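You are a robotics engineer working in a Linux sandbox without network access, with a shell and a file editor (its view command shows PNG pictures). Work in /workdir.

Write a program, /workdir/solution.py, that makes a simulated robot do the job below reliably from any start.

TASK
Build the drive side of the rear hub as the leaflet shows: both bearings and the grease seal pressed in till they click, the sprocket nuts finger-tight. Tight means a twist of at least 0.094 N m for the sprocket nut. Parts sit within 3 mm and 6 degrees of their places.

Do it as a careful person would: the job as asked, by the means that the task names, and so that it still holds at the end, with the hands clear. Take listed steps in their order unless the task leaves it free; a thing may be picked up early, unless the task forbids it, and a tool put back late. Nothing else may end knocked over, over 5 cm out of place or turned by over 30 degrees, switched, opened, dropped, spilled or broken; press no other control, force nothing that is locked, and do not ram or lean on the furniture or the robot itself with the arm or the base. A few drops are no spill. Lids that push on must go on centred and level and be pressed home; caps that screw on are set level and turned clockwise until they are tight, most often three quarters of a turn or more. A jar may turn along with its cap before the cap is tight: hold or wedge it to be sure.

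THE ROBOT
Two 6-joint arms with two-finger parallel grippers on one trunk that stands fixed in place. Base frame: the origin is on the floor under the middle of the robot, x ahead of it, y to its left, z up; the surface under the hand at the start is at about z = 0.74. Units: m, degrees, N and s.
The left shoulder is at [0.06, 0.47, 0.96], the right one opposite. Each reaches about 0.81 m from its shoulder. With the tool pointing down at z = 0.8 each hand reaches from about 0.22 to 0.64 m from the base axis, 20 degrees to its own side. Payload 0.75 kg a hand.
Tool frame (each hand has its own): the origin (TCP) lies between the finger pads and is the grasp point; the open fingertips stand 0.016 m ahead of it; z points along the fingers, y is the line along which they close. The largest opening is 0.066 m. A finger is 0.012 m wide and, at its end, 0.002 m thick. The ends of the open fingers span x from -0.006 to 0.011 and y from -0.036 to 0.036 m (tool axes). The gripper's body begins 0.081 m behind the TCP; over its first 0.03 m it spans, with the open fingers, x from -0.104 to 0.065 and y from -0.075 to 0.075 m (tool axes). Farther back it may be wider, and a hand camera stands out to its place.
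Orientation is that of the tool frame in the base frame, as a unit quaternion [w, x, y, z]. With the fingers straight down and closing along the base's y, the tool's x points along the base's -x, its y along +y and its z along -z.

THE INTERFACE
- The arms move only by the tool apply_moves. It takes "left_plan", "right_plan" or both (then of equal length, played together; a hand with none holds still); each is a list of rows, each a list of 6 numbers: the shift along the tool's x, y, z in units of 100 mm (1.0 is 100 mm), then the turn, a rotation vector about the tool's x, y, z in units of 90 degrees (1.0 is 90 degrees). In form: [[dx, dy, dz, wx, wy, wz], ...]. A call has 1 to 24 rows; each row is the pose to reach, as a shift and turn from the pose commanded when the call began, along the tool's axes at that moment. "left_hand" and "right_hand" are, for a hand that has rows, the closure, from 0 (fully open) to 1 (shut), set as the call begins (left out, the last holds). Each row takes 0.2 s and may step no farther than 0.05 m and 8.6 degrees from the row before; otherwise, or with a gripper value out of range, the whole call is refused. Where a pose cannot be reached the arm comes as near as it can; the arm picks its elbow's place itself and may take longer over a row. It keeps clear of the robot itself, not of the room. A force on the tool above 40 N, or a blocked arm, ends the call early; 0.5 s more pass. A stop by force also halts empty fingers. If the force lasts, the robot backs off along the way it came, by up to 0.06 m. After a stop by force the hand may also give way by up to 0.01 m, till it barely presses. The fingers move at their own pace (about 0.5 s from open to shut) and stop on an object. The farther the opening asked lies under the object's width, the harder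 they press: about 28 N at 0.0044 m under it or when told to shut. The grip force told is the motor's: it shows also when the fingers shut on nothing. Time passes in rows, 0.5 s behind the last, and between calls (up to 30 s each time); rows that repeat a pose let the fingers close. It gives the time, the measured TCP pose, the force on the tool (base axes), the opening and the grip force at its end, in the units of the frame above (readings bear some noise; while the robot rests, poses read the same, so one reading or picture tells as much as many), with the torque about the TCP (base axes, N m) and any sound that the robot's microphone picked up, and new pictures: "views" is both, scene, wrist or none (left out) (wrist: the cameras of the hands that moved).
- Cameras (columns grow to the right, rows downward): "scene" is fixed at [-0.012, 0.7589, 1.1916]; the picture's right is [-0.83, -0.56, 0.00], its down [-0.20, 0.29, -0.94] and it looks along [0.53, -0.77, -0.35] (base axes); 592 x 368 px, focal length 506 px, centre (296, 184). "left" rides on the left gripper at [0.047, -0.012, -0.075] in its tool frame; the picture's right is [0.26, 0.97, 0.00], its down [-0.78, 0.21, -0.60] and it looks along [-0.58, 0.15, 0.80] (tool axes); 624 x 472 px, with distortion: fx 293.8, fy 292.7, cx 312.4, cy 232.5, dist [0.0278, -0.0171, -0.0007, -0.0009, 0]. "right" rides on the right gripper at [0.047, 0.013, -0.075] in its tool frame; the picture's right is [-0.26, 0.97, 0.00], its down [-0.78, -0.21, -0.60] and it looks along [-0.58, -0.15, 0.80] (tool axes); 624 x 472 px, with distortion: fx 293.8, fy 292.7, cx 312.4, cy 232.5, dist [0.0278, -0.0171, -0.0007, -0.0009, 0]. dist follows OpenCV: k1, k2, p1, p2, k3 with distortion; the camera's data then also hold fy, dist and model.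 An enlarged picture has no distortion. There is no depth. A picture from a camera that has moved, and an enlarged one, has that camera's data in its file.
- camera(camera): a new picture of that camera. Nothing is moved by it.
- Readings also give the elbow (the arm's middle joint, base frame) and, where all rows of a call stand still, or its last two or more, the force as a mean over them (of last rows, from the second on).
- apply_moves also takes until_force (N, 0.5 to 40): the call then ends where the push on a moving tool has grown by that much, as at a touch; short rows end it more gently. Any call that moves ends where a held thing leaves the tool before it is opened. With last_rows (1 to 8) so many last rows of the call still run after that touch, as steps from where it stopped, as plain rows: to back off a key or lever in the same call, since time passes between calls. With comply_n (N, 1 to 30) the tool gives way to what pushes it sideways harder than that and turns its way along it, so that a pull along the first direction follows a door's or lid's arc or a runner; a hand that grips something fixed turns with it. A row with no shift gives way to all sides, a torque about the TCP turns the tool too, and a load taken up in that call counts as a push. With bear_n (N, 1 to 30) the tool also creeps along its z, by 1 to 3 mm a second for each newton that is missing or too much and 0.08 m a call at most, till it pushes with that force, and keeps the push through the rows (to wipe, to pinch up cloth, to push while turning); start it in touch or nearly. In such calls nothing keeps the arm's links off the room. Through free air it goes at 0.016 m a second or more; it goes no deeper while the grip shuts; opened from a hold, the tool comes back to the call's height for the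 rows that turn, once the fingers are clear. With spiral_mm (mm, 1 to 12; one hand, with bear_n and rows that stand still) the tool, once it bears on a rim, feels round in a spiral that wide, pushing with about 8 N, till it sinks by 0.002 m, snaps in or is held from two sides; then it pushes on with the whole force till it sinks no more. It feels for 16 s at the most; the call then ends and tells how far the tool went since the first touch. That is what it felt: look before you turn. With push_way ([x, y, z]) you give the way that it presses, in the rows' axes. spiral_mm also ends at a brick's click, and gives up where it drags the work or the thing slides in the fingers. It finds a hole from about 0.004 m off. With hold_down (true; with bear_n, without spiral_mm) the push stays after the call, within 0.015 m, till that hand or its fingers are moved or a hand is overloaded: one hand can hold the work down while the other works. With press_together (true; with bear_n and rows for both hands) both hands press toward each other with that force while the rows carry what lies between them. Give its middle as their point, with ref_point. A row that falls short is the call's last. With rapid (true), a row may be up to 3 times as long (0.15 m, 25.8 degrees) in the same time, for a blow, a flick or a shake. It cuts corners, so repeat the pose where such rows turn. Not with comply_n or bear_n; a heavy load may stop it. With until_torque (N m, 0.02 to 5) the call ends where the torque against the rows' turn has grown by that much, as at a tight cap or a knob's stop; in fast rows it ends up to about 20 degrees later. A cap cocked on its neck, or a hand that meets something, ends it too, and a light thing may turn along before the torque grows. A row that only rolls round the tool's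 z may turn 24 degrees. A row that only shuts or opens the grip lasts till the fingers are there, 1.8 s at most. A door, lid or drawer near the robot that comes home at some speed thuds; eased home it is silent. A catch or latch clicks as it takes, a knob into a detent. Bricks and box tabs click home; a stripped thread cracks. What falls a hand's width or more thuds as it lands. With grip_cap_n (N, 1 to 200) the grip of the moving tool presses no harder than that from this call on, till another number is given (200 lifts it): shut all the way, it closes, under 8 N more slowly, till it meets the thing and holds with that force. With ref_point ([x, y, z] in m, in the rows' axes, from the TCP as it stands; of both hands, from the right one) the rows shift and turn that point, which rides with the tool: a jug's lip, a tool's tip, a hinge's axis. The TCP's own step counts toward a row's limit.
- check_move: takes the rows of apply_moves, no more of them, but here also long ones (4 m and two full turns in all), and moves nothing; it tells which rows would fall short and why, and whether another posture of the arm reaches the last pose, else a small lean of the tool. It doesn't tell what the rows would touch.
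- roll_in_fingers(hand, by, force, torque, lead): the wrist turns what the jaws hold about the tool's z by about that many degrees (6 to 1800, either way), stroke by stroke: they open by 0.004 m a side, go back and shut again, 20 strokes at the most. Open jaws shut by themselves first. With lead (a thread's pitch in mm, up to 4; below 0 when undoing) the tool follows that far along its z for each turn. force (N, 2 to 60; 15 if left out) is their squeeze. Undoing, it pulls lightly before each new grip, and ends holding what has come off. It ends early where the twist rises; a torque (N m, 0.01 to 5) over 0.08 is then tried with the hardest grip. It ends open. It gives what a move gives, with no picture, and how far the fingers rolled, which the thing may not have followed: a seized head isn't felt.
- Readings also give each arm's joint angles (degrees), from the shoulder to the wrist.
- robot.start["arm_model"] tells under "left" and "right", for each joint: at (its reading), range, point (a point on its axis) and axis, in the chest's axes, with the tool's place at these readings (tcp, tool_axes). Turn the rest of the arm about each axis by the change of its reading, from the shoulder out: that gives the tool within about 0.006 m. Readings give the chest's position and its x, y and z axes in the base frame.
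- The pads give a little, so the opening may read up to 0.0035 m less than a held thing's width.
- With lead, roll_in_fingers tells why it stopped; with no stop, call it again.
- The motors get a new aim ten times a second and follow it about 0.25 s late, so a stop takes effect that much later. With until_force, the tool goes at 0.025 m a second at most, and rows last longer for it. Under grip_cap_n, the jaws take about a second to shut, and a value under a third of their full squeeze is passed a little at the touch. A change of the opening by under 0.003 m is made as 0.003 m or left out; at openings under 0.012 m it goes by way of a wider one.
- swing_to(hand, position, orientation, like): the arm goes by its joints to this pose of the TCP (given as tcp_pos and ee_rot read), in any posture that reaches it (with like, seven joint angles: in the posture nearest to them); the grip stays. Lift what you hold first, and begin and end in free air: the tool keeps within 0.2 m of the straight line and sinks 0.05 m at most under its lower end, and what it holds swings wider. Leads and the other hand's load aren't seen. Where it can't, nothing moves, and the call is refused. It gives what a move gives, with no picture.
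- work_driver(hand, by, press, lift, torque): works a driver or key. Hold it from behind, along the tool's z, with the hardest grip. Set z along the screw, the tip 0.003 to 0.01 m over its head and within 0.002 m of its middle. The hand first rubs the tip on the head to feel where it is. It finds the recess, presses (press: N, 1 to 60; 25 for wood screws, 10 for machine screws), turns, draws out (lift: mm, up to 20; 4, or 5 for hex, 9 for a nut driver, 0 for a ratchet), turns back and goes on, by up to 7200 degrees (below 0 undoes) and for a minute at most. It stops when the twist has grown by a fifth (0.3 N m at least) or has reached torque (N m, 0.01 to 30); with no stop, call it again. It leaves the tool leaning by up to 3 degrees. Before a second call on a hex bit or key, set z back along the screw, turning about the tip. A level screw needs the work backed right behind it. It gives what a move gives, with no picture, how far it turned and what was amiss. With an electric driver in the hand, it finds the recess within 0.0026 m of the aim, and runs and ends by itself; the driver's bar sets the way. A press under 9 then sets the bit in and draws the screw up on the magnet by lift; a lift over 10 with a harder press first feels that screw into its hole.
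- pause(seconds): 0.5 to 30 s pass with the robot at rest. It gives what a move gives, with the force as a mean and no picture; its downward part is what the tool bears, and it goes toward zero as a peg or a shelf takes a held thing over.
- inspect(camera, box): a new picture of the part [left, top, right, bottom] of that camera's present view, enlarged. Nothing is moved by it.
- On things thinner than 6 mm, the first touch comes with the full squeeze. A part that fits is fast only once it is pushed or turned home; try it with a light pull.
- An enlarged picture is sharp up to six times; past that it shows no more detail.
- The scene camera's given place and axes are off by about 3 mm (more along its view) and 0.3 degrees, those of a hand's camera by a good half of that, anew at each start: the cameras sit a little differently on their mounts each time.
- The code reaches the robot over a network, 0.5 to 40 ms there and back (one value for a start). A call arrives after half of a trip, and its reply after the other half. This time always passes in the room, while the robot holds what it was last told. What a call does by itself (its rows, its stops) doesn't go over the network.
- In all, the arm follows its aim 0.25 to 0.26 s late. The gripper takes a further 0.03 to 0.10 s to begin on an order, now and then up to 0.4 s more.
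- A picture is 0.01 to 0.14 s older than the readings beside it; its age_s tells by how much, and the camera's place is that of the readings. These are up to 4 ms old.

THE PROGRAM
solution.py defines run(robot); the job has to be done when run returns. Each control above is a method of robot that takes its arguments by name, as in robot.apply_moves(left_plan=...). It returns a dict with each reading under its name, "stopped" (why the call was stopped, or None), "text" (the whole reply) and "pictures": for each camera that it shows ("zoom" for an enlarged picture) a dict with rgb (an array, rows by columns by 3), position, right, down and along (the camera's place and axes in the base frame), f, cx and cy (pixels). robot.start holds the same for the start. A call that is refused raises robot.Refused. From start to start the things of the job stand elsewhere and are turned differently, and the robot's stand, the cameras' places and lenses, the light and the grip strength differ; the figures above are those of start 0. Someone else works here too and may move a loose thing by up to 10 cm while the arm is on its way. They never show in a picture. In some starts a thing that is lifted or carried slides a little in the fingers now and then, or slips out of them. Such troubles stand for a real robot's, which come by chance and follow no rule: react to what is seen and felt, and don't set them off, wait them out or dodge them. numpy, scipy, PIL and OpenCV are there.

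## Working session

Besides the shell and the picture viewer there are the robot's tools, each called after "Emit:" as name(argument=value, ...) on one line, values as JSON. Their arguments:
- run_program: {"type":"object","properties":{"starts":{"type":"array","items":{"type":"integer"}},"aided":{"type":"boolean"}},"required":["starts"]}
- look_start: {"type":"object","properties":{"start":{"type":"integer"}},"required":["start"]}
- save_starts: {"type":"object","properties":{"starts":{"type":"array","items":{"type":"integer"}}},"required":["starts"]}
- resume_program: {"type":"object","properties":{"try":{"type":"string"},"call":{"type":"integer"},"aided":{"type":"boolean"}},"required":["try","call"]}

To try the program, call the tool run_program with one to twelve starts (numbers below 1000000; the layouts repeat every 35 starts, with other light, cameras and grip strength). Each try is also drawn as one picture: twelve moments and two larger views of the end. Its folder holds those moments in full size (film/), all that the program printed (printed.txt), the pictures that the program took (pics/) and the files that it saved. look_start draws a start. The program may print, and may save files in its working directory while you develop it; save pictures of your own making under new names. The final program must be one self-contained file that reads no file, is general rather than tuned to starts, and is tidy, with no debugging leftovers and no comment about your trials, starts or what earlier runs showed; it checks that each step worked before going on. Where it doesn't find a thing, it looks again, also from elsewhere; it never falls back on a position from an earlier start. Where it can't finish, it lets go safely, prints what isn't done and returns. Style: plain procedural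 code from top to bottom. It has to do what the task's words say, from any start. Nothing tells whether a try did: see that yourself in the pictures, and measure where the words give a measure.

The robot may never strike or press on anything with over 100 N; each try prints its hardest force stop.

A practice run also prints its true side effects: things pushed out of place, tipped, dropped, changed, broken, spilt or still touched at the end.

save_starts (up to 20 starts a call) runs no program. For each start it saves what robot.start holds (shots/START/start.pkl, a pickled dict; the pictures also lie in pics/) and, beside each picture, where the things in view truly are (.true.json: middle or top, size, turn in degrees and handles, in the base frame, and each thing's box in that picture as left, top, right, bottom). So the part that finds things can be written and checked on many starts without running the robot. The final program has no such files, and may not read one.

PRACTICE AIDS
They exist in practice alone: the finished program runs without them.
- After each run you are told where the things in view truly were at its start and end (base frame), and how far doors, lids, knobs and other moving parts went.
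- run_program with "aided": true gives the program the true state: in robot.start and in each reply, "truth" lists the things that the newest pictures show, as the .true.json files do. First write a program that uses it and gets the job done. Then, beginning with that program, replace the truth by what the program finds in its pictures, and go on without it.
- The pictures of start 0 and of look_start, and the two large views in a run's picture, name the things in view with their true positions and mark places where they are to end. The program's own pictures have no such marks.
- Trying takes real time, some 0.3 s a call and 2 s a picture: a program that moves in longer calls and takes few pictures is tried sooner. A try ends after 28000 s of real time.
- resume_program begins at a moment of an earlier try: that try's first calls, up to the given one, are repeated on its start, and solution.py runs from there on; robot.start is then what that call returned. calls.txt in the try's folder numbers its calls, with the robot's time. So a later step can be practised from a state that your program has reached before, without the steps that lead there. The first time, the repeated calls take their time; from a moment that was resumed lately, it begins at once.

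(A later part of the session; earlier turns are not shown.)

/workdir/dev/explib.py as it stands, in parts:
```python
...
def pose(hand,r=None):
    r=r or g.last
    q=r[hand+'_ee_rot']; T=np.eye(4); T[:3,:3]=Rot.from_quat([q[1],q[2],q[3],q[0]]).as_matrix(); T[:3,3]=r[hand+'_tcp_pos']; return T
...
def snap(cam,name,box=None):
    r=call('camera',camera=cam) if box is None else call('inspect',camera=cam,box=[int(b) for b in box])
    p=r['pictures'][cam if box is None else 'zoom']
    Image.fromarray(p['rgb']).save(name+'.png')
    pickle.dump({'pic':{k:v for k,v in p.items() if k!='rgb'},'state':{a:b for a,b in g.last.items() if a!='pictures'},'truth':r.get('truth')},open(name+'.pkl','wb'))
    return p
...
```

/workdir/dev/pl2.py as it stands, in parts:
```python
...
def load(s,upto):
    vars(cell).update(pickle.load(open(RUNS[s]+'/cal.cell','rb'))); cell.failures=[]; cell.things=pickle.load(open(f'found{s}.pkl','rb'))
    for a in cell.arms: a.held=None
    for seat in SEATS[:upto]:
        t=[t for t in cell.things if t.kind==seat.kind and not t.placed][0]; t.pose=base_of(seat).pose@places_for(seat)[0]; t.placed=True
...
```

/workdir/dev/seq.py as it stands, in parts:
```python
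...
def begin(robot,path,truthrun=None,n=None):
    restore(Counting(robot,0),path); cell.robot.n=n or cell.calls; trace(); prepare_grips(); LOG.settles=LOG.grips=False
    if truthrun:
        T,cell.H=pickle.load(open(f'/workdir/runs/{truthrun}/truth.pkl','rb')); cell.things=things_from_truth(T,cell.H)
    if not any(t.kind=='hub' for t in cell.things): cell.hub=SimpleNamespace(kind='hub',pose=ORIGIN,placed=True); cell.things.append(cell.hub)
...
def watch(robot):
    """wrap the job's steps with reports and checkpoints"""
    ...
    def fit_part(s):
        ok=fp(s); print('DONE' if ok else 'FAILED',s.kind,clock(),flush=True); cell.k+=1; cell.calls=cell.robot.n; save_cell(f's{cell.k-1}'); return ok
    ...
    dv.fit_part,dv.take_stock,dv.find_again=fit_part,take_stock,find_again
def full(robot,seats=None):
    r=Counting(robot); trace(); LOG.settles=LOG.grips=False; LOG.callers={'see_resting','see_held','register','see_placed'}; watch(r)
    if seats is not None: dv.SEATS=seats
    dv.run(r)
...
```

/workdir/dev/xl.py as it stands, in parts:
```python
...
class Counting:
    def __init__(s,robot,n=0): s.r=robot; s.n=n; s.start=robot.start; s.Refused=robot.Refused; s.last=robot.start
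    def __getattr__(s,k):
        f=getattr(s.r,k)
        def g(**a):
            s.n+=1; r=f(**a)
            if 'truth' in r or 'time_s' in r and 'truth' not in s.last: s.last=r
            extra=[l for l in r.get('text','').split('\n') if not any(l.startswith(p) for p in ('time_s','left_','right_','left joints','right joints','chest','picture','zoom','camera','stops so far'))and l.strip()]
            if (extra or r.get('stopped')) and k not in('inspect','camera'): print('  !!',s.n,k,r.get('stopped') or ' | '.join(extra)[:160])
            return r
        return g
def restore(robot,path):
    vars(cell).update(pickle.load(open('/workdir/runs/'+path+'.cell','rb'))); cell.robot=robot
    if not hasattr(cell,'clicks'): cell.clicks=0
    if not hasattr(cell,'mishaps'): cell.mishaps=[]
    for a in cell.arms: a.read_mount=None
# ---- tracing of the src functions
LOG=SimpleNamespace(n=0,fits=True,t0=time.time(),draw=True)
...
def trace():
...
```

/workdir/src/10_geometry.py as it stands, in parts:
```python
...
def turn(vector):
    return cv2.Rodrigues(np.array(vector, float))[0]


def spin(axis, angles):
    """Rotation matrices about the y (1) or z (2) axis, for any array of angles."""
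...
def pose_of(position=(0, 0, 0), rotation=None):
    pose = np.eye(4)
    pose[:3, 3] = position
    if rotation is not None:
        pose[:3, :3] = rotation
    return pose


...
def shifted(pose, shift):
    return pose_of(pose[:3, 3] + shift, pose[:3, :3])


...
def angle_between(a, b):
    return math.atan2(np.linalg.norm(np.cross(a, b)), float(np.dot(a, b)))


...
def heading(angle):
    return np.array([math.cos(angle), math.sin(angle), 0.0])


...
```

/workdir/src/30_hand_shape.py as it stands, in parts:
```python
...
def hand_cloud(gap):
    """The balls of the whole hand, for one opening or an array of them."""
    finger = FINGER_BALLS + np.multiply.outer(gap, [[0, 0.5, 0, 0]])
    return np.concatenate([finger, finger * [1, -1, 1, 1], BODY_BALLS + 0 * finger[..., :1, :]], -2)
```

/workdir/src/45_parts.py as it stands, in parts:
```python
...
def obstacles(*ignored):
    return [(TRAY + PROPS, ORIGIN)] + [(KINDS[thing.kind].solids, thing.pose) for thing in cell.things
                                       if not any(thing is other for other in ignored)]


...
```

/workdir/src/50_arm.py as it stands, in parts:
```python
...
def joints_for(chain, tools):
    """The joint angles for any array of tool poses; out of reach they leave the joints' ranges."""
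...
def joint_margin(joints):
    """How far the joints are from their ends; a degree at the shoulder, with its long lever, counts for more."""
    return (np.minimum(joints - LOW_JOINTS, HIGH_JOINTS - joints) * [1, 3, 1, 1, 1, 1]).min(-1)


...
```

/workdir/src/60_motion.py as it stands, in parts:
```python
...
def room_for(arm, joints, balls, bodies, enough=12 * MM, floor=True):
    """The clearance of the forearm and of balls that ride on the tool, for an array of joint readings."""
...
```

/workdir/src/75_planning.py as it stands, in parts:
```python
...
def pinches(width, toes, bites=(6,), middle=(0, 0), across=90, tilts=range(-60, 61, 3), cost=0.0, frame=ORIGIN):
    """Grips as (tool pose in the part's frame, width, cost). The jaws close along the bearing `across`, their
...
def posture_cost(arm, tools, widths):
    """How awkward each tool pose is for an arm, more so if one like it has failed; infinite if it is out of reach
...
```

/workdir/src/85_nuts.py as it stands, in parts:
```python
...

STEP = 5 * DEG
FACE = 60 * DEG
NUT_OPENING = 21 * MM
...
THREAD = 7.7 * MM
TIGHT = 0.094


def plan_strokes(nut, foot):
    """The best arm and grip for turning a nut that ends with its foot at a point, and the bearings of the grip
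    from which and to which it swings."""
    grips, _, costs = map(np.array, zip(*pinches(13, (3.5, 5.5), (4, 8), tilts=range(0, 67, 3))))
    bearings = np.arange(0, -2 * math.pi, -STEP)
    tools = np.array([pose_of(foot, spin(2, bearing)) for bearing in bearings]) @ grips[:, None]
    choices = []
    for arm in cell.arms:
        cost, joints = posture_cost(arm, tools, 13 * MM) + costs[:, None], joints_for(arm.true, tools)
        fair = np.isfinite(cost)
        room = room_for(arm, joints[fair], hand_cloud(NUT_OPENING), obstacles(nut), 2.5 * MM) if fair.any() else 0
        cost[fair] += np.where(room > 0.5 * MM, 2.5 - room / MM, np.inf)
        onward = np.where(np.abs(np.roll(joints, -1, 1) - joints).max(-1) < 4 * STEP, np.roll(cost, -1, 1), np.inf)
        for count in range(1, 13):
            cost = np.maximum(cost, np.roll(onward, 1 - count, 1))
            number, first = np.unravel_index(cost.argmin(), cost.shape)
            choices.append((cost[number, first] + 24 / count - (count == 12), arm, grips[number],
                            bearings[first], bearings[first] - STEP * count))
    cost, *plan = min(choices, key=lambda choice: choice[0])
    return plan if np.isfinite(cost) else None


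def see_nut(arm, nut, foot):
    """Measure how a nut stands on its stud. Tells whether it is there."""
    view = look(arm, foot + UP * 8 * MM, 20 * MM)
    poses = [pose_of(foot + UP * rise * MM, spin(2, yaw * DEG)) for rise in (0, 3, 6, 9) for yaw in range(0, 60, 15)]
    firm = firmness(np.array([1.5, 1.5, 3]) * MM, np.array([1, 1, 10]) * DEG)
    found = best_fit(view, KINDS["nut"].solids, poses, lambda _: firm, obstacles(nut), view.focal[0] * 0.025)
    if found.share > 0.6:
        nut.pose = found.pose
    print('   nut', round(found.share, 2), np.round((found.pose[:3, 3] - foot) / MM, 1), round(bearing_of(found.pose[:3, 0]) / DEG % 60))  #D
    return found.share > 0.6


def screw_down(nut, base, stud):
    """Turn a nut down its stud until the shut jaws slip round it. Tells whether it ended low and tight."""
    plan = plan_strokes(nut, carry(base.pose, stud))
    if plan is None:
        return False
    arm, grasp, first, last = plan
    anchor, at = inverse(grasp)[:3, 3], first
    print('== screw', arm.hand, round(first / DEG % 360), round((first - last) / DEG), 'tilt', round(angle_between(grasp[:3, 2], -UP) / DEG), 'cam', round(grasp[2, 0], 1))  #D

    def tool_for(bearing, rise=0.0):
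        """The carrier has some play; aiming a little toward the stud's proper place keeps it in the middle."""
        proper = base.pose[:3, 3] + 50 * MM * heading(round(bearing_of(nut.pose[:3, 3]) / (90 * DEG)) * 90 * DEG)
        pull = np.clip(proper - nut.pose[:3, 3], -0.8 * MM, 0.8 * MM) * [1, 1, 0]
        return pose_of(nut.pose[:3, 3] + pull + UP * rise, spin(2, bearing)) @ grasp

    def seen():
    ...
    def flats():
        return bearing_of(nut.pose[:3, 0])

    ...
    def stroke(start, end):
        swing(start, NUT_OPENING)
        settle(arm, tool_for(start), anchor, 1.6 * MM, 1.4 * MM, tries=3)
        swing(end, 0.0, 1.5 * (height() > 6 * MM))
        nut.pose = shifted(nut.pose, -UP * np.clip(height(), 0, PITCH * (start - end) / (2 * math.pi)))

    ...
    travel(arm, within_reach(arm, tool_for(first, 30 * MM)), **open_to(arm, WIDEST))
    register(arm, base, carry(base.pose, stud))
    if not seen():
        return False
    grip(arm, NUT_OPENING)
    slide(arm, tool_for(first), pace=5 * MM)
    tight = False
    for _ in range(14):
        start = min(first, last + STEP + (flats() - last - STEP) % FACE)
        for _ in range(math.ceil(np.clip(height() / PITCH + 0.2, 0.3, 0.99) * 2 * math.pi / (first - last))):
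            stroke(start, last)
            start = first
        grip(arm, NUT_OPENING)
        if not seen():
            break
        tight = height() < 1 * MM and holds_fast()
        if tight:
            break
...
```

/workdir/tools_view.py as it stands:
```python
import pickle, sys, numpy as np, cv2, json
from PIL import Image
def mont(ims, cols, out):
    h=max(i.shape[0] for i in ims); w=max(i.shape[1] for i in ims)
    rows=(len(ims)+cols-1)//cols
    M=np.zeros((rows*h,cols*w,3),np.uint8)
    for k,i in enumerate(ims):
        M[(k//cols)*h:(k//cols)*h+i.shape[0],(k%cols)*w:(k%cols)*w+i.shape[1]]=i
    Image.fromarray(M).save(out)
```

```bash
cd /workdir/dev; export OMP_NUM_THREADS=1; cat > pl5.py <<'EOF'
from pl2 import *
import dv
s=int(sys.argv[1]); load(s,13)
nut=[t for t in cell.things if t.kind=='nut'][0]; foot=np.array([50,0,96.4])*MM
arm=cell.arms[0]
P=[(t,r,toe,b) for t in range(38,67,4) for r in (0,1) for toe in (3.5,5.5,7) for b in (1,4,8)]
G=np.array([pinches(13,(toe,),(b,),tilts=[t])[r][0] for t,r,toe,b in P])
def strokes(span,bank,e0,mids):
    d=np.linspace(-span/2,span/2,7)*DEG
    R=np.array([[pose_of(foot+UP*6*MM,spin(2,m*DEG+x)@turn([bank*x+e0*DEG,0,0]))@pose_of(-UP*6*MM) for x in d] for m in mids])
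    return R[None]@G[:,None,None]
mids=np.arange(-90,10,4)
for span,bank in ((40,0),(44,.4),(44,-.4),(44,.6),(44,-.6),(44,.8),(44,-.8)):
  for e0 in (-8,0,8):
    T=strokes(span,bank,e0,mids); J=joints_for(arm.true,T); ok=(joint_margin(J).min(-1)>3*DEG)&(np.abs(np.diff(J,axis=2)).max((2,3))<25*DEG)
    if not ok.any(): print(span,bank,e0,'none'); continue
    r=room_for(arm,J[ok].reshape(-1,6),hand_cloud(.020),obstacles(nut),.003).reshape(-1,7); i=r.min(1).argmax(); g,m=np.argwhere(ok)[i]
    print(span,bank,e0,ok.sum(),'best',r1(r[i]),P[g],mids[m],round(joint_margin(J[g,m]).min()/DEG))
EOF
time python3 pl5.py 5
```

```text
40 0 -8 46 best [3.0, 3.0, 1.4, 1.4, 3.0, 2.0, 2.3] (46, 0, 7, 4) -30 5
40 0 0 49 best [3.0, 1.9, -0.3, -2.5, -2.4, 0.4, -1.6] (46, 0, 7, 1) -38 5
40 0 8 46 best [2.1, 1.4, 0.8, -1.5, -3.3, -3.3, -1.3] (46, 0, 7, 1) -50 5
44 0.4 -8 3 best [3.0, 3.0, 2.8, -1.4, -1.4, -2.3, -2.2] (50, 0, 7, 1) -34 4
44 0.4 0 none
44 0.4 8 none
44 -0.4 -8 141 best [3.0, 3.0, 3.0, 1.4, 2.6, 3.0, 3.0] (46, 0, 7, 4) -38 5
44 -0.4 0 154 best [2.1, 2.1, 2.2, 1.3, 0.8, -0.9, 1.0] (46, 0, 7, 1) -50 3
44 -0.4 8 147 best [1.3, 0.7, 0.8, 0.4, -0.7, -1.9, 0.4] (42, 0, 7, 1) -54 5
44 0.6 -8 none
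44 0.6 0 none
44 0.6 8 none
44 -0.6 -8 235 best [2.7, 3.0, 3.0, 3.0, 3.0, 3.0, 2.7] (46, 0, 7, 4) -42 6
44 -0.6 0 218 best [1.7, 1.7, 2.7, 3.0, 3.0, 2.2, 3.0] (46, 0, 7, 4) -54 5
44 -0.6 8 230 best [2.7, 2.7, 1.3, 1.8, 2.1, 2.3, 2.3] (46, 0, 7, 1) -66 5
44 0.8 -8 none
44 0.8 0 none
44 0.8 8 none
44 -0.8 -8 312 best [3.0, 2.3, 2.5, 3.0, 3.0, 3.0, 1.8] (54, 1, 7, 1) -58 5
44 -0.8 0 318 best [3.0, 2.3, 1.9, 2.9, 3.0, 3.0, 3.0] (50, 0, 7, 1) -62 8
44 -0.8 8 322 best [1.8, 3.0, 2.4, 2.1, 2.9, 3.0, 3.0] (46, 0, 7, 1) -70 5
real	0m2.448s
user	0m2.371s
sys	0m0.076s
```

```bash
cd /workdir/dev; export OMP_NUM_THREADS=1; sed -i 's/for toe in (3.5,5.5,7)/for toe in (3.5,4.5,5.5)/; s/((40,0),(44,.4),(44,-.4),(44,.6),(44,-.6),(44,.8),(44,-.8))/((40,0),(44,-.4),(44,-.6),(44,-.8),(50,-.6))/; s/for e0 in (-8,0,8)/for e0 in (-12,-6,0,6)/' pl5.py; time python3 pl5.py 5; python3 pl5.py 17 | head -8
```

```text
40 0 -12 57 best [3.0, 2.8, 1.8, 3.0, 3.0, 1.9, 2.2] (46, 0, 5.5, 8) -26 4
40 0 -6 47 best [3.0, 2.9, -0.2, -1.0, 0.1, 1.2, 0.7] (46, 0, 5.5, 4) -34 5
40 0 0 46 best [0.6, 0.0, 0.0, -3.2, -3.1, -3.5, -3.2] (50, 0, 3.5, 1) -46 8
40 0 6 41 best [-0.1, -1.0, -1.0, -2.9, -3.4, -1.9, -1.9] (46, 0, 3.5, 1) -46 7
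44 -0.4 -12 142 best [3.0, 3.0, 2.1, 1.7, 2.5, 1.9, 1.4] (46, 0, 5.5, 4) -34 5
44 -0.4 -6 147 best [2.1, 2.0, 1.7, 1.1, -0.3, 1.2, 2.6] (46, 0, 5.5, 1) -42 5
44 -0.4 0 152 best [1.3, 1.1, 1.3, 0.8, -0.3, -1.1, 0.3] (46, 0, 5.5, 1) -50 3
44 -0.4 6 145 best [0.5, -0.0, 0.8, -0.9, -2.1, -1.4, 0.9] (42, 0, 5.5, 1) -50 5
44 -0.6 -12 224 best [2.4, 2.7, 0.7, 1.8, 2.2, 1.4, 0.5] (46, 0, 5.5, 8) -34 7
44 -0.6 -6 233 best [1.0, 2.1, 3.0, 2.6, 1.5, 2.6, 1.7] (46, 0, 5.5, 4) -46 4
44 -0.6 0 214 best [0.9, 0.6, 1.6, 2.7, 1.9, 0.8, 2.2] (46, 0, 5.5, 4) -54 4
44 -0.6 6 219 best [1.6, 0.7, 0.5, 1.1, 1.0, 1.3, 0.6] (42, 0, 5.5, 1) -58 3
44 -0.8 -12 311 best [1.4, 1.8, 1.9, 2.4, 1.9, 0.8, -0.3] (46, 0, 5.5, 8) -38 6
44 -0.8 -6 341 best [1.0, 1.1, 2.1, 3.0, 3.0, 2.0, 0.8] (46, 0, 5.5, 1) -50 8
44 -0.8 0 315 best [1.5, 1.1, 1.1, 2.9, 3.0, 3.0, 2.0] (46, 0, 5.5, 4) -58 6
44 -0.8 6 315 best [0.8, 2.0, 1.9, 1.1, 2.0, 2.9, 3.0] (50, 0, 5.5, 1) -70 4
50 -0.6 -12 184 best [2.3, 2.3, 0.8, 1.8, 2.1, 1.1, 0.2] (46, 0, 5.5, 8) -34 6
50 -0.6 -6 196 best [1.0, 1.7, 2.2, 2.0, 1.4, 1.9, 1.3] (46, 0, 5.5, 1) -46 6
50 -0.6 0 179 best [1.3, 0.7, 1.4, 2.7, 2.0, 0.9, 2.5] (46, 0, 5.5, 4) -54 4
50 -0.6 6 191 best [1.3, 1.0, 0.5, 1.0, 1.9, 1.4, 0.4] (46, 0, 5.5, 4) -62 4
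40 0 -12 204 best [3.0, 3.0, 3.0, 3.0, 3.0, 3.0, 3.0] (38, 0, 5.5, 1) -30 7
40 0 -6 228 best [3.0, 3.0, 3.0, 3.0, 3.0, 3.0, 3.0] (38, 0, 4.5, 4) -34 6
40 0 0 247 best [3.0, 2.1, 1.2, 2.0, 3.0, 3.0, 3.0] (38, 0, 5.5, 8) -34 6
40 0 6 225 best [3.0, 2.5, 2.2, 0.2, -2.1, -2.1, 2.7] (38, 0, 5.5, 4) -50 7
44 -0.4 -12 526 best [2.8, 3.0, 3.0, 3.0, 2.5, 1.9, 1.4] (38, 0, 5.5, 8) -18 16
44 -0.4 -6 493 best [3.0, 3.0, 3.0, 3.0, 3.0, 3.0, 2.6] (38, 0, 5.5, 4) -42 8
44 -0.4 0 497 best [3.0, 3.0, 3.0, 3.0, 3.0, 3.0, 3.0] (38, 0, 5.5, 4) -54 5
44 -0.4 6 489 best [2.6, 3.0, 2.6, 2.2, 2.3, 2.9, 2.1] (38, 0, 5.5, 1) -66 3
real	0m3.734s
user	0m3.685s
sys	0m0.047s
```

```bash
cd /workdir; export OMP_NUM_THREADS=1; python3 - <<'EOF'
import re
s=open('src/85_nuts.py').read()
a=s.index('def plan_strokes'); b=s.index('def see_nut')
new='''def sway(bearing, bank):
    """A turn of the hand about a nut's axis, with the jaws banked about the nut's middle."""
    return pose_of(UP * 6 * MM, spin(2, bearing) @ turn([bank, 0, 0])) @ pose_of(-UP * 6 * MM)


def plan_strokes(nut, foot):
    """The best arm and grip for turning a nut that ends with its foot at a point, and the bearing and bank of the
    jaws at the two ends of a stroke. Shut jaws set a nut square to them, so any stroke of over half a face will do."""
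    grips, _, costs = map(np.array, zip(*pinches(13, (3.5, 5.5), (4, 8), tilts=range(0, 67, 3))))
    balls, bodies, best, plan = hand_cloud(NUT_OPENING), obstacles(nut), np.inf, None
    for (span, *banks, toll), arm in itertools.product(STROKES, cell.arms):
        if toll >= best:
            break
        ends = np.array([[(first, banks[0]), (first - span, banks[1])] for first in range(0, 360, 4)]) * DEG
        ways = np.array([[shifted(sway(*at), foot) for at in np.linspace(*pair, 9)] for pair in ends])
        tools = (ways @ grips[:, None, None]).reshape(-1, 9, 4, 4)
        cost = toll + np.repeat(costs, len(ends)) + posture_cost(arm, tools[:, ::4], 13 * MM).max(1)
        eyes = (tools[:, -1] @ arm.mount)[:, :3, 3]
        sights = foot + np.linspace(0.1, 0.9, 17)[:, None, None] * (eyes - foot)
        cost += 3 * ((np.hypot(sights[..., 0], sights[..., 1]) < 20 * MM) & (sights[..., 2] < 125 * MM)).any(0)
        for k in np.argsort(cost):
            if cost[k] >= best:
                break
            joints = joints_for(arm.true, tools[k])
            if joint_margin(joints).min() > 3 * DEG and np.abs(np.diff(joints, axis=0)).max() < 0.5 * span * DEG:
                room = room_for(arm, joints, balls, bodies, 2.5 * MM).min()
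                if room > -0.5 * MM and cost[k] + 2.5 - room / MM < best:
                    best, plan = cost[k] + 2.5 - room / MM, (arm, grips[k // len(ends)], *ends[k % len(ends)].T)
    return plan


'''
s=s[:a]+new+s[b:]
s=s.replace('''STEP = 5 * DEG
FACE''','''FACE''')
s=s.replace('''TIGHT = 0.094
''','''TIGHT = 0.094
# Kinds of stroke: its length and the bank of the jaws at both ends, in degrees, and how much worse it is than the first.
STROKES = [(60, 0, 0, 0), (52, 0, 0, 1.5), (44, 0, 0, 2.5), (48, -14, 14, 3.5), (44, -12, -12, 4), (44, 12, 12, 4),
           (44, -19, 7, 4), (44, -7, 19, 4)]
''')
s=s.replace('''    arm, grasp, first, last = plan
''','''    arm, grasp, (first, last), banks = plan
''')
s=s.replace("'cam', round(grasp[2, 0], 1))  #D","'cam', round(grasp[2, 0], 1), np.round(banks / DEG))  #D")
s=s.replace('''        return pose_of(nut.pose[:3, 3] + pull + UP * rise, spin(2, bearing)) @ grasp
''','''        bank = np.interp(bearing, (last, first), banks[::-1])
        return shifted(sway(bearing, bank), nut.pose[:3, 3] + pull + UP * rise) @ grasp
''')
s=s.replace("start = min(first, last + STEP + (flats() - last - STEP) % FACE)","start = min(first, last + 5 * DEG + (flats() - last - 5 * DEG) % FACE)")
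s=s.replace("* 2 * math.pi / (first - last))):","* 2 * math.pi / FACE)):")
s=s.replace("PITCH * (start - end) / (2 * math.pi)))","PITCH * FACE / (2 * math.pi)))")
open('src/85_nuts.py','w').write(s)
EOF
cd dev; cat > pl6.py <<'EOF'
from pl2 import *
for s in map(int,sys.argv[1:]):
    load(s,13); nut=[t for t in cell.things if t.kind=='nut'][0]
    for k in range(4):
        t0=time.time(); p=plan_strokes(nut,50*MM*heading(k*90*DEG)+UP*96.4*MM)
        print(s,k,p and (p[0].hand,'tilt',round(angle_between(p[1][:3,2],-UP)/DEG),'cam',round(p[1][2,0],1),r1(p[2],DEG),r1(p[3],DEG)),f'{time.time()-t0:.1f}s')
EOF
python3 pl6.py 5 17 0 1 13 18 19
```

```text
5 0 ('left', 'tilt', 45, 'cam', -0.7, [340.0, 296.0], [-19.0, 7.0]) 2.9s
5 1 ('left', 'tilt', 33, 'cam', -0.5, [352.0, 292.0], [0.0, 0.0]) 0.3s
5 2 ('right', 'tilt', 33, 'cam', -0.5, [76.0, 16.0], [0.0, 0.0]) 0.4s
5 3 ('right', 'tilt', 36, 'cam', -0.6, [68.0, 8.0], [0.0, 0.0]) 0.3s
17 0 ('left', 'tilt', 48, 'cam', 0.7, [324.0, 280.0], [-19.0, 7.0]) 2.8s
17 1 ('left', 'tilt', 30, 'cam', -0.5, [356.0, 296.0], [0.0, 0.0]) 0.3s
17 2 ('left', 'tilt', 27, 'cam', -0.5, [348.0, 288.0], [0.0, 0.0]) 0.2s
17 3 ('right', 'tilt', 42, 'cam', -0.7, [72.0, 12.0], [0.0, 0.0]) 0.6s
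0 0 ('right', 'tilt', 45, 'cam', 0.7, [92.0, 44.0], [-14.0, 14.0]) 2.4s
0 1 ('left', 'tilt', 30, 'cam', -0.5, [348.0, 288.0], [0.0, 0.0]) 0.3s
0 2 ('right', 'tilt', 24, 'cam', -0.4, [80.0, 20.0], [0.0, 0.0]) 0.2s
0 3 ('right', 'tilt', 24, 'cam', -0.4, [72.0, 12.0], [0.0, 0.0]) 0.3s
1 0 ('left', 'tilt', 18, 'cam', -0.3, [352.0, 292.0], [0.0, 0.0]) 0.2s
1 1 ('left', 'tilt', 12, 'cam', 0.2, [44.0, -16.0], [0.0, 0.0]) 0.2s
1 2 ('left', 'tilt', 12, 'cam', 0.2, [280.0, 220.0], [0.0, 0.0]) 0.2s
1 3 ('left', 'tilt', 18, 'cam', -0.3, [344.0, 284.0], [0.0, 0.0]) 0.2s
13 0 ('left', 'tilt', 12, 'cam', 0.2, [308.0, 248.0], [0.0, 0.0]) 0.2s
13 1 ('left', 'tilt', 12, 'cam', 0.2, [288.0, 228.0], [0.0, 0.0]) 0.2s
13 2 ('left', 'tilt', 12, 'cam', 0.2, [60.0, 0.0], [0.0, 0.0]) 0.2s
13 3 ('left', 'tilt', 12, 'cam', 0.2, [56.0, -4.0], [0.0, 0.0]) 0.2s
18 0 ('right', 'tilt', 24, 'cam', -0.4, [72.0, 12.0], [0.0, 0.0]) 0.3s
18 1 ('left', 'tilt', 27, 'cam', -0.5, [340.0, 280.0], [0.0, 0.0]) 0.2s
18 2 ('right', 'tilt', 24, 'cam', 0.4, [32.0, -28.0], [0.0, 0.0]) 0.2s
18 3 ('right', 'tilt', 21, 'cam', 0.4, [24.0, -36.0], [0.0, 0.0]) 0.3s
19 0 ('right', 'tilt', 39, 'cam', 0.6, [92.0, 44.0], [-14.0, 14.0]) 1.4s
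19 1 ('left', 'tilt', 33, 'cam', -0.5, [344.0, 284.0], [0.0, 0.0]) 0.3s
19 2 ('right', 'tilt', 30, 'cam', 0.5, [116.0, 56.0], [0.0, 0.0]) 0.2s
19 3 ('right', 'tilt', 33, 'cam', 0.5, [108.0, 48.0], [0.0, 0.0]) 0.2s
```

```bash
cd /workdir; python3 - <<'EOF'
s=open('dev/xl.py').read()
old=s[s.index("            if (extra or r.get('stopped'))"):s.index("            return r\n        return g")]
new='''            if (extra or r.get('stopped')) and k not in('inspect','camera'):
                print('  !!',s.n,k,r.get('stopped') or ' | '.join(extra)[:160])
                if r.get('stopped') and 'left the tool' not in r['stopped'] or any('thud' in l for l in extra):
                    f=sys._getframe(1); st=[]
                    while f and len(st)<7: st.append(f.f_code.co_name); f=f.f_back
                    h='left' if 'left_plan' in a else 'right'
                    print('     at',st[2:],h,r[h+'_tcp_pos'],r[h+'_joint angles'],r[h+'_wrist_force'],r[h+'_finger_gap'])
                    s.snap(f'stop{s.n}')
'''
s=s.replace(old,new)
s=s.replace("    def __getattr__(s,k):","""    def snap(s,name):
        s.n+=1; Image.fromarray(np.asarray(s.r.camera(camera='scene')['pictures']['scene']['rgb'])).save(name+'.png')
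    def __getattr__(s,k):""")
open('dev/xl.py','w').write(s)
s=open('dev/seq.py').read()
a=s.index('def full(')
s=s[:a]+'''import contextlib,resource,traceback
@contextlib.contextmanager
def quiet():
    t0=time.time()
    with open('log.txt','w',buffering=1) as f, contextlib.redirect_stdout(f):
        try: yield
        except Exception: traceback.print_exc(file=f)
    L=open('log.txt').read().splitlines()
    print(f"real {time.time()-t0:.0f} cpu {time.process_time():.0f} mem {resource.getrusage(resource.RUSAGE_SELF).ru_maxrss//1024} done {sum(l.startswith('DONE') for l in L)} |",L[-1][:150] if L else '')
def full(robot,seats=None):
  with quiet():
    r=Counting(robot); trace(); LOG.settles=LOG.grips=False; LOG.callers={'see_resting','see_held','register','see_placed','see_nut'}; watch(r)
    if seats is not None: dv.SEATS=seats
    dv.run(r)
def resume(robot,path,a,b):
  with quiet():
    begin(robot,path); cell.failures=getattr(cell,'failures',[]); LOG.callers={'see_resting','see_held','register','see_placed','see_nut'}; cell.k=a; watch(cell.robot)
    for s in SEATS[a:b]:
        if not dv.fit_part(s): break
'''
open('dev/seq.py','w').write(s)
EOF
cat > solution.py <<'EOF'
import sys; sys.path.insert(0,'/workdir/dev')
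from seq import *
def run(robot): full(robot)
EOF
cp solution.py dev/sol_full.py
cat src/72_finding.py; grep -n "def best_fit" -A22 src/*.py | head -5; du -sh runs; df -h /workdir | tail -1
```

```text
# ---------------------------------------------------------------- finding the loose parts

# Per paint: weights on the logarithms of red, green and blue that make it stand out, by how much it has to, and
# the parts that it may belong to.
PAINTS = {"red": ((1, -1, 0), 0.17, ("hub bearing", "seal")),
          "yellow": ((0.5, 0.5, -1), 0.3, ("nut", "sleeve", "driver")),
          "blue": ((-1, 0, 1), 0.16, ("carrier bearing", "collar")),
          "green": ((-1, 1, 0), 0.12, ("O-ring",)),
          "dark": ((-1 / 3,) * 3, 0.22, ("rubber", "tube", "collar")),
          "bright": ((1 / 3,) * 3, 0.2, ("collar",))}
# The angles about their y axis by which parts may have fallen over.
FALLS = {"tube": (90,), "collar": (90,), "sleeve": (106, 180), "nut": (90, 180), "rubber": (-90, -180)}
# The large parts show as circles: radius, height, and whether the edges there run along the circle or across it.
CIRCLES = {"sprocket": ((27.7, 14, 1), (68.5, 14, -1)), "carrier": ((62.5, 21, 1), (26.9, 38.4, 1), (20.2, 38.7, 1))}
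PATCHES = [np.array([x, y, 0]) for k, y in enumerate((-0.36, -0.175, 0, 0.175, 0.35))
           for x in (-0.175, -0.025, 0.125)[::1 - 2 * (k % 2)]]


def tints_of(view, pixels):
    return np.log(sample(view.rgb, pixels).astype(np.float32) + 8)


def blobs_in(view, centre, reach, keenness):
    """Small patches of colour within reach of a point on the tray, as (paint, place), strongest first."""
    steps = np.arange(-reach - 50 * MM, reach + 50 * MM, MM)
    ground = centre + np.stack(np.meshgrid(steps, steps, [0], indexing="ij"), -1)[:, :, 0]
    pixels = pixels_of(view, ground)
    tints, seen = cv2.GaussianBlur(tints_of(view, pixels), (0, 0), 0.8), in_sight(view, pixels)
    wanted = seen & (np.abs(ground - centre).max(-1) < reach) & (ground[..., 0] > TABLE_EDGE - 10 * MM)
    wanted &= (ground[..., 0] < 185 * MM) | (keenness > 1)
    blobs = []
    for paint, (weights, least, _) in PAINTS.items():
        tint = tints @ np.float32(weights)
        plain = np.max([cv2.morphologyEx(tint, cv2.MORPH_OPEN, np.ones(size)) for size in ((47, 47), (1, 95), (95, 1))], 0)
        strength = cv2.GaussianBlur((tint - plain) * seen, (0, 0), 3.5) * keenness / least
        peaks = wanted & (strength > 1) & (strength == cv2.dilate(strength, np.ones((21, 21))))
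        blobs += [(value, paint, place) for value, place in zip(strength[peaks], ground[peaks])]
    return [blob[1:] for blob in sorted(blobs, key=lambda blob: -blob[0])]


def circles_in(view, name, centre, reach):
    """The free place within reach of a point that best shows the circles of a large part, and how well."""
    steps, radial = np.arange(-reach, reach, 3 * MM), spin(2, np.arange(0, 360, 11.25) * DEG)[:, :, 0]
    places, scores = centre + np.stack(np.meshgrid(steps, steps, [0]), -1).reshape(-1, 3), 0.0
    for radius, height, sign in CIRCLES[name]:
        points = places[:, None] + (radius * radial + height * UP) * MM
        pixels, normals = drawn(view, points, np.cross(UP, radial), ORIGIN)
        scores += sign * agreement(view, pixels, normals, 2).mean(1) / len(CIRCLES[name])
    order = np.argsort(-scores)[:300]
    best = order[covered(obstacles()[1:], places[order] + UP * 30 * MM, view.pose[:3, 3]).argmin()]
    return places[best], scores[best]


def covered(bodies, points, eye):
    """Which points an eye cannot see for these bodies."""
    return np.any([hidden_by(solids, carry(inverse(pose), points), carry(inverse(pose), eye))
                   for solids, pose in bodies], 0)


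def has_its_paint(view, name, pose):
    """Whether a part that lay so would stand out from its surroundings in its own colour."""
    kind, middle, eye = KINDS[name], middle_of(name, pose), view.pose[:3, 3]
    paints = [paint for paint, (_, _, names) in PAINTS.items() if name in names]
    if not paints:
        return True
    steps = np.linspace(-1, 1, 40) * (kind.reach + 4 * MM)
    points = middle + np.stack(np.meshgrid(steps, steps, [0.0]), -1).reshape(-1, 3) @ view.pose[:3, :3].T
    points = points[in_sight(view, pixels_of(view, points)) & ~covered(obstacles()[1:], points, eye)]
    own = covered([(kind.solids, pose)], 2 * points - eye, eye)
    if own.sum() < 20 or own.all():
        return False
    weights, least, _ = PAINTS[paints[-1]]
    tints = tints_of(view, pixels_of(view, points))
    if paints == ["dark"] and np.ptp(np.median(tints[own], 0)) > 0.4:
        return False
    steel = name in ("hub bearing", "carrier bearing", "collar")
    contrast = np.quantile(tints[own] @ weights, 0.75 if steel else 0.4) - np.median(tints[~own] @ weights)
    return contrast > (-0.1 if name == "collar" else least)


def ground_under(points):
    """The height of the table, the tray or the work under each point; their very edges don't count."""
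    ground = floor_under(points, -1.5 * MM)
    for solids, pose in [(TRAY + PROPS, ORIGIN)] + [(KINDS[thing.kind].solids, thing.pose) for thing in cell.things
                                                    if thing.placed]:
        for solid in solids:
            hull = carry(pose, solid.points)[:, :2]
            near = np.flatnonzero(np.all((points[:, :2] > hull.min(0)) & (points[:, :2] < hull.max(0)), 1))
            if len(near):
                above = carry(inverse(pose), points[near] * [1, 1, 0] + UP)
                ground[near] = np.maximum(ground[near], 1 - first_hit(solid, above, np.tile(-pose[2, :3], (len(near), 1))))
    return ground


def grounded(view, name, pose):
    """Slide a part along the line of sight to where it rests on what is under it."""
    ray = middle_of(name, pose) - view.pose[:3, 3]
    points = carry(pose, KINDS[name].skin)
    points = points[:, None] + np.array([[1, 1, 0], [-1, -1, 0], [1, -1, 0], [-1, 1, 0]]) * MM
    gaps = points[:, 0, 2] - ground_under(points.reshape(-1, 3)).reshape(-1, 4).min(1)
    return shifted(pose, -ray / ray[2] * gaps.min())


def lying(name, fall):
    """The rotation of a part that has fallen over by so many degrees; a nut falls on one of its flats."""
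    return spin(1, fall * DEG) @ spin(2, 30 * DEG * (name == "nut"))


def lies_of(name, fine):
    """The rotations in which a part can lie on a flat top, for each side that it can lie on."""
    kind = KINDS[name]
    upright = spin(2, np.arange(0, 360 / kind.folds, fine) * DEG if kind.folds else [0.0])
    anyhow = spin(2, np.arange(0, 180 if kind.flips else 360, fine) * DEG)
    return [upright] + [(upright if abs(fall) == 180 else anyhow) @ lying(name, fall) for fall in FALLS.get(name, ())]


def leans_at(name, place):
    """The rotations in which a part can lean over a step in the ground at a place."""
    around = spin(2, np.arange(0, 360, 15) * DEG)[:, :, 0]
    heights = ground_under(place + around * (KINDS[name].reach + 4 * MM))
    if name in CIRCLES or np.ptp(heights) < 3 * MM:
        return []
    axis = unit(np.cross(heights @ around, UP))
    return [[turn(axis * lean * DEG) @ upright for upright in lies_of(name, 15)[0] for lean in (15, 27, 40)]]


def recognise(view, name, place, doubt):
    """The best fit of a part that rests at the height of a place, its middle within `doubt` of the sight line to it."""
    kind, screens, eye = KINDS[name], obstacles(), view.pose[:3, 3]
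    scale = view.focal[0] / np.linalg.norm(place - eye)

    def best_of(rotations, tilt):
        poses = []
        for rotation in rotations:
            height = -((kind.skin - UP * kind.height / 2) @ rotation[2]).min()
            middle = on_level(view, pixels_of(view, place), place[2] + height)[0]
            poses.append(pose_of(middle, rotation) @ pose_of(-UP * kind.height / 2))

        def firm_for(pose):
            return firmness(np.array([8, 8, 4]) * MM, np.array([tilt, tilt, 12]) * DEG,
                            pivot=middle_of(name, pose) - pose[:3, 3])
        return best_fit(view, kind.solids, poses, firm_for, screens, doubt * scale, 3, 50 if doubt > 0.5 * kind.reach else 120)

    fine, tilt = (3, 3) if name in CIRCLES else (10, 1)
    found = best_of(lies_of(name, fine)[0], tilt)
    for rotations, tilt in [(lies, 1) for lies in lies_of(name, fine)[1:]] + [(leans, 10) for leans in leans_at(name, place)]:
        if found.share < 0.93:
            other = best_of(rotations, tilt)
            found = other if other.evidence > found.evidence + 0.015 * tilt * abs(found.evidence) else found
    found.kind, found.pose, found.placed = name, grounded(view, name, found.pose), False
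    if found.count < 40 or not has_its_paint(view, name, found.pose):
        found.share, found.evidence = 0.0, -1.0
    return found


def overlaps(thing, others):
    """Whether a part would take up the room of one of some others."""
    points = carry(thing.pose, KINDS[thing.kind].skin)
    return any(np.linalg.norm(middle_of(thing.kind, thing.pose) - middle_of(other.kind, other.pose)) < 8 * MM
               or min(distance_to(solid, carry(inverse(other.pose), points)).min()
                      for solid in KINDS[other.kind].solids) < -3 * MM for other in others)


def missing():
    """The kinds of which not every part is known."""
    return [name for name in KINDS if sum(thing.kind == name for thing in cell.things) < {"rubber": 4, "nut": 4}.get(name, 1)]


def sight_onto(view, place):
    """Where the line of sight to a place meets the table, the tray or a known thing, and whether it is a thing."""
    eye = view.pose[:3, 3]
    way = on_level(view, pixels_of(view, place), floor_under(place))[0] - eye
    hits = [first_hit(solid, carry(inverse(pose), eye[None]), (way @ pose[:3, :3])[None])[0]
            for solids, pose in obstacles() for solid in solids]
    return eye + way * min(1.0, *hits), min(hits[len(TRAY + PROPS):]) < 1


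def search_large(arm, centre):
    """Look round a point for the sprocket and the carrier, and from close by at what may be them."""
    view = look(arm)
    for name in sorted(set(CIRCLES) & set(missing())):
        place, score = circles_in(view, name, centre, 0.18)
        if score > 0.18 and look_down_on(arm, place, 0.26):
            close = look(arm, place + UP * 15 * MM, 0.095)
            place = circles_in(close, name, place, 0.02)[0]
            adopt(recognise(close, name, grounded(close, name, pose_of(place))[:3, 3], 4 * MM), 0.6)


def identify(arm, rough, names=()):
    """Tell from an enlarged picture what lies where a part was roughly found, and how."""
    middle, kind = middle_of(rough.kind, rough.pose), KINDS[rough.kind]
    view = look(arm, middle, kind.reach + 12 * MM)
    under = on_level(view, pixels_of(view, middle), carry(rough.pose, kind.skin)[:, 2].min())[0]
    rivals = [name for name in KINDS if name in names or 0.7 < KINDS[name].reach / kind.reach < 1.4]
    return max((recognise(view, name, under, 0.4 * kind.reach) for name in rivals), key=lambda each: each.evidence)


def search_patch(arm, centre, hopes, keenness):
    """Add to the hopes what looks like a missing small part round a point. A keen search also looks on top of things."""
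    view = look(arm, centre, 0.125)
    for paint, place in blobs_in(view, centre, 0.1, keenness):
        names, likely = PAINTS[paint][2], [hope for hope in hopes if hope.share > 0.75]
        place, on_thing = sight_onto(view, place)
        if on_thing and keenness == 1 or likely and covered([(KINDS[hope.kind].solids, hope.pose) for hope in likely],
                                                            place[None], view.pose[:3, 3])[0]:
            continue
        fits = [recognise(view, name, place, 0.9 * KINDS[name].reach) for name in names if name in missing()]
        rough = max(fits, key=lambda found: found.evidence, default=None)
        if rough and rough.share > 0.45 and not overlaps(rough, cell.things + likely):
            found = identify(arm, rough, names)
            if not adopt(found, 0.88) and found.share > 0.55:
                hopes.append(found)


def adopt(found, least):
    """Take a fit for a missing part if it is good enough and there is room for it. Tells whether it was taken."""
    good = found.share > least and found.kind in missing() and not overlaps(found, cell.things)
    if good:
        cell.things.append(found)
    return good


def arm_for(place):
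    return min(cell.arms, key=lambda arm: np.linalg.norm(arm.true.shoulder - place) + 0.08 * arm.parked)


def search(names, places, keenness, slant=0.0):
    """Look round these places in turn until no part of these kinds is missing. What is left in doubt is then looked
    at from close by."""
    hopes = []
    for centre in places:
        wanted, arm = set(missing()) & set(names), arm_for(centre)
        if wanted & set(CIRCLES) and look_down_on(arm, centre, 0.3, slant):
            search_large(arm, centre)
        if wanted - set(CIRCLES) and look_down_on(arm, centre, 0.3, slant):
            search_patch(arm, centre, hopes, keenness)
    for hope in sorted(hopes, key=lambda each: -each.share):
        if hope.kind in missing() and not overlaps(hope, cell.things):
            middle = middle_of(hope.kind, hope.pose)
            arm = arm_for(middle)
            close = identify(arm, hope) if look_down_on(arm, middle, 0.18, 20 * DEG) else hope
            print('   doubt', hope.kind, round(hope.share, 2), np.round(middle / MM), '->', close.kind, round(close.share, 2), np.round(middle_of(close.kind, close.pose) / MM))  #D
            adopt(close if close.share > hope.share - 0.1 else hope, 0.62 if close.share > 0.5 else 0.8)


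def search_again(names, near):
    """Look for missing parts of these kinds from some places outward, and then once more from other sides."""
    patches = sorted(PATCHES, key=lambda patch: np.linalg.norm(patch - near[0]))
    for places in ([place * [1, 1, 0] for place in near], patches[:4], patches[4:]):
        search(names, places, 1.2)
    search(names, [patch + np.array([20, 50, 0]) * MM for patch in patches], 1.7, 25 * DEG)


def find_again(thing):
    """Forget where a part was, and look for it there and wherever it may have left the hand."""
    near, cell.mishaps = [middle_of(thing.kind, thing.pose)] + cell.mishaps[:2], []
    cell.things = [other for other in cell.things if other is not thing]
    search_again([thing.kind], near)
src/40_vision.py:172:def best_fit(view, solids, poses, firm_for, screens=(), search=12, tries=3, detail=50):
src/40_vision.py-173-    """The best of the fits that start from the most promising of many poses."""
src/40_vision.py-174-    starts, steps = [], np.linspace(-search, search, 2 * math.ceil(search / 4) + 1)
src/40_vision.py-175-    shifts = np.stack(np.meshgrid(steps, steps), -1).reshape(-1, 1, 2)
src/40_vision.py-176-    for pose in poses:
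3.1G	runs
/dev/vda        252G  4.6G   77G   6% /
```

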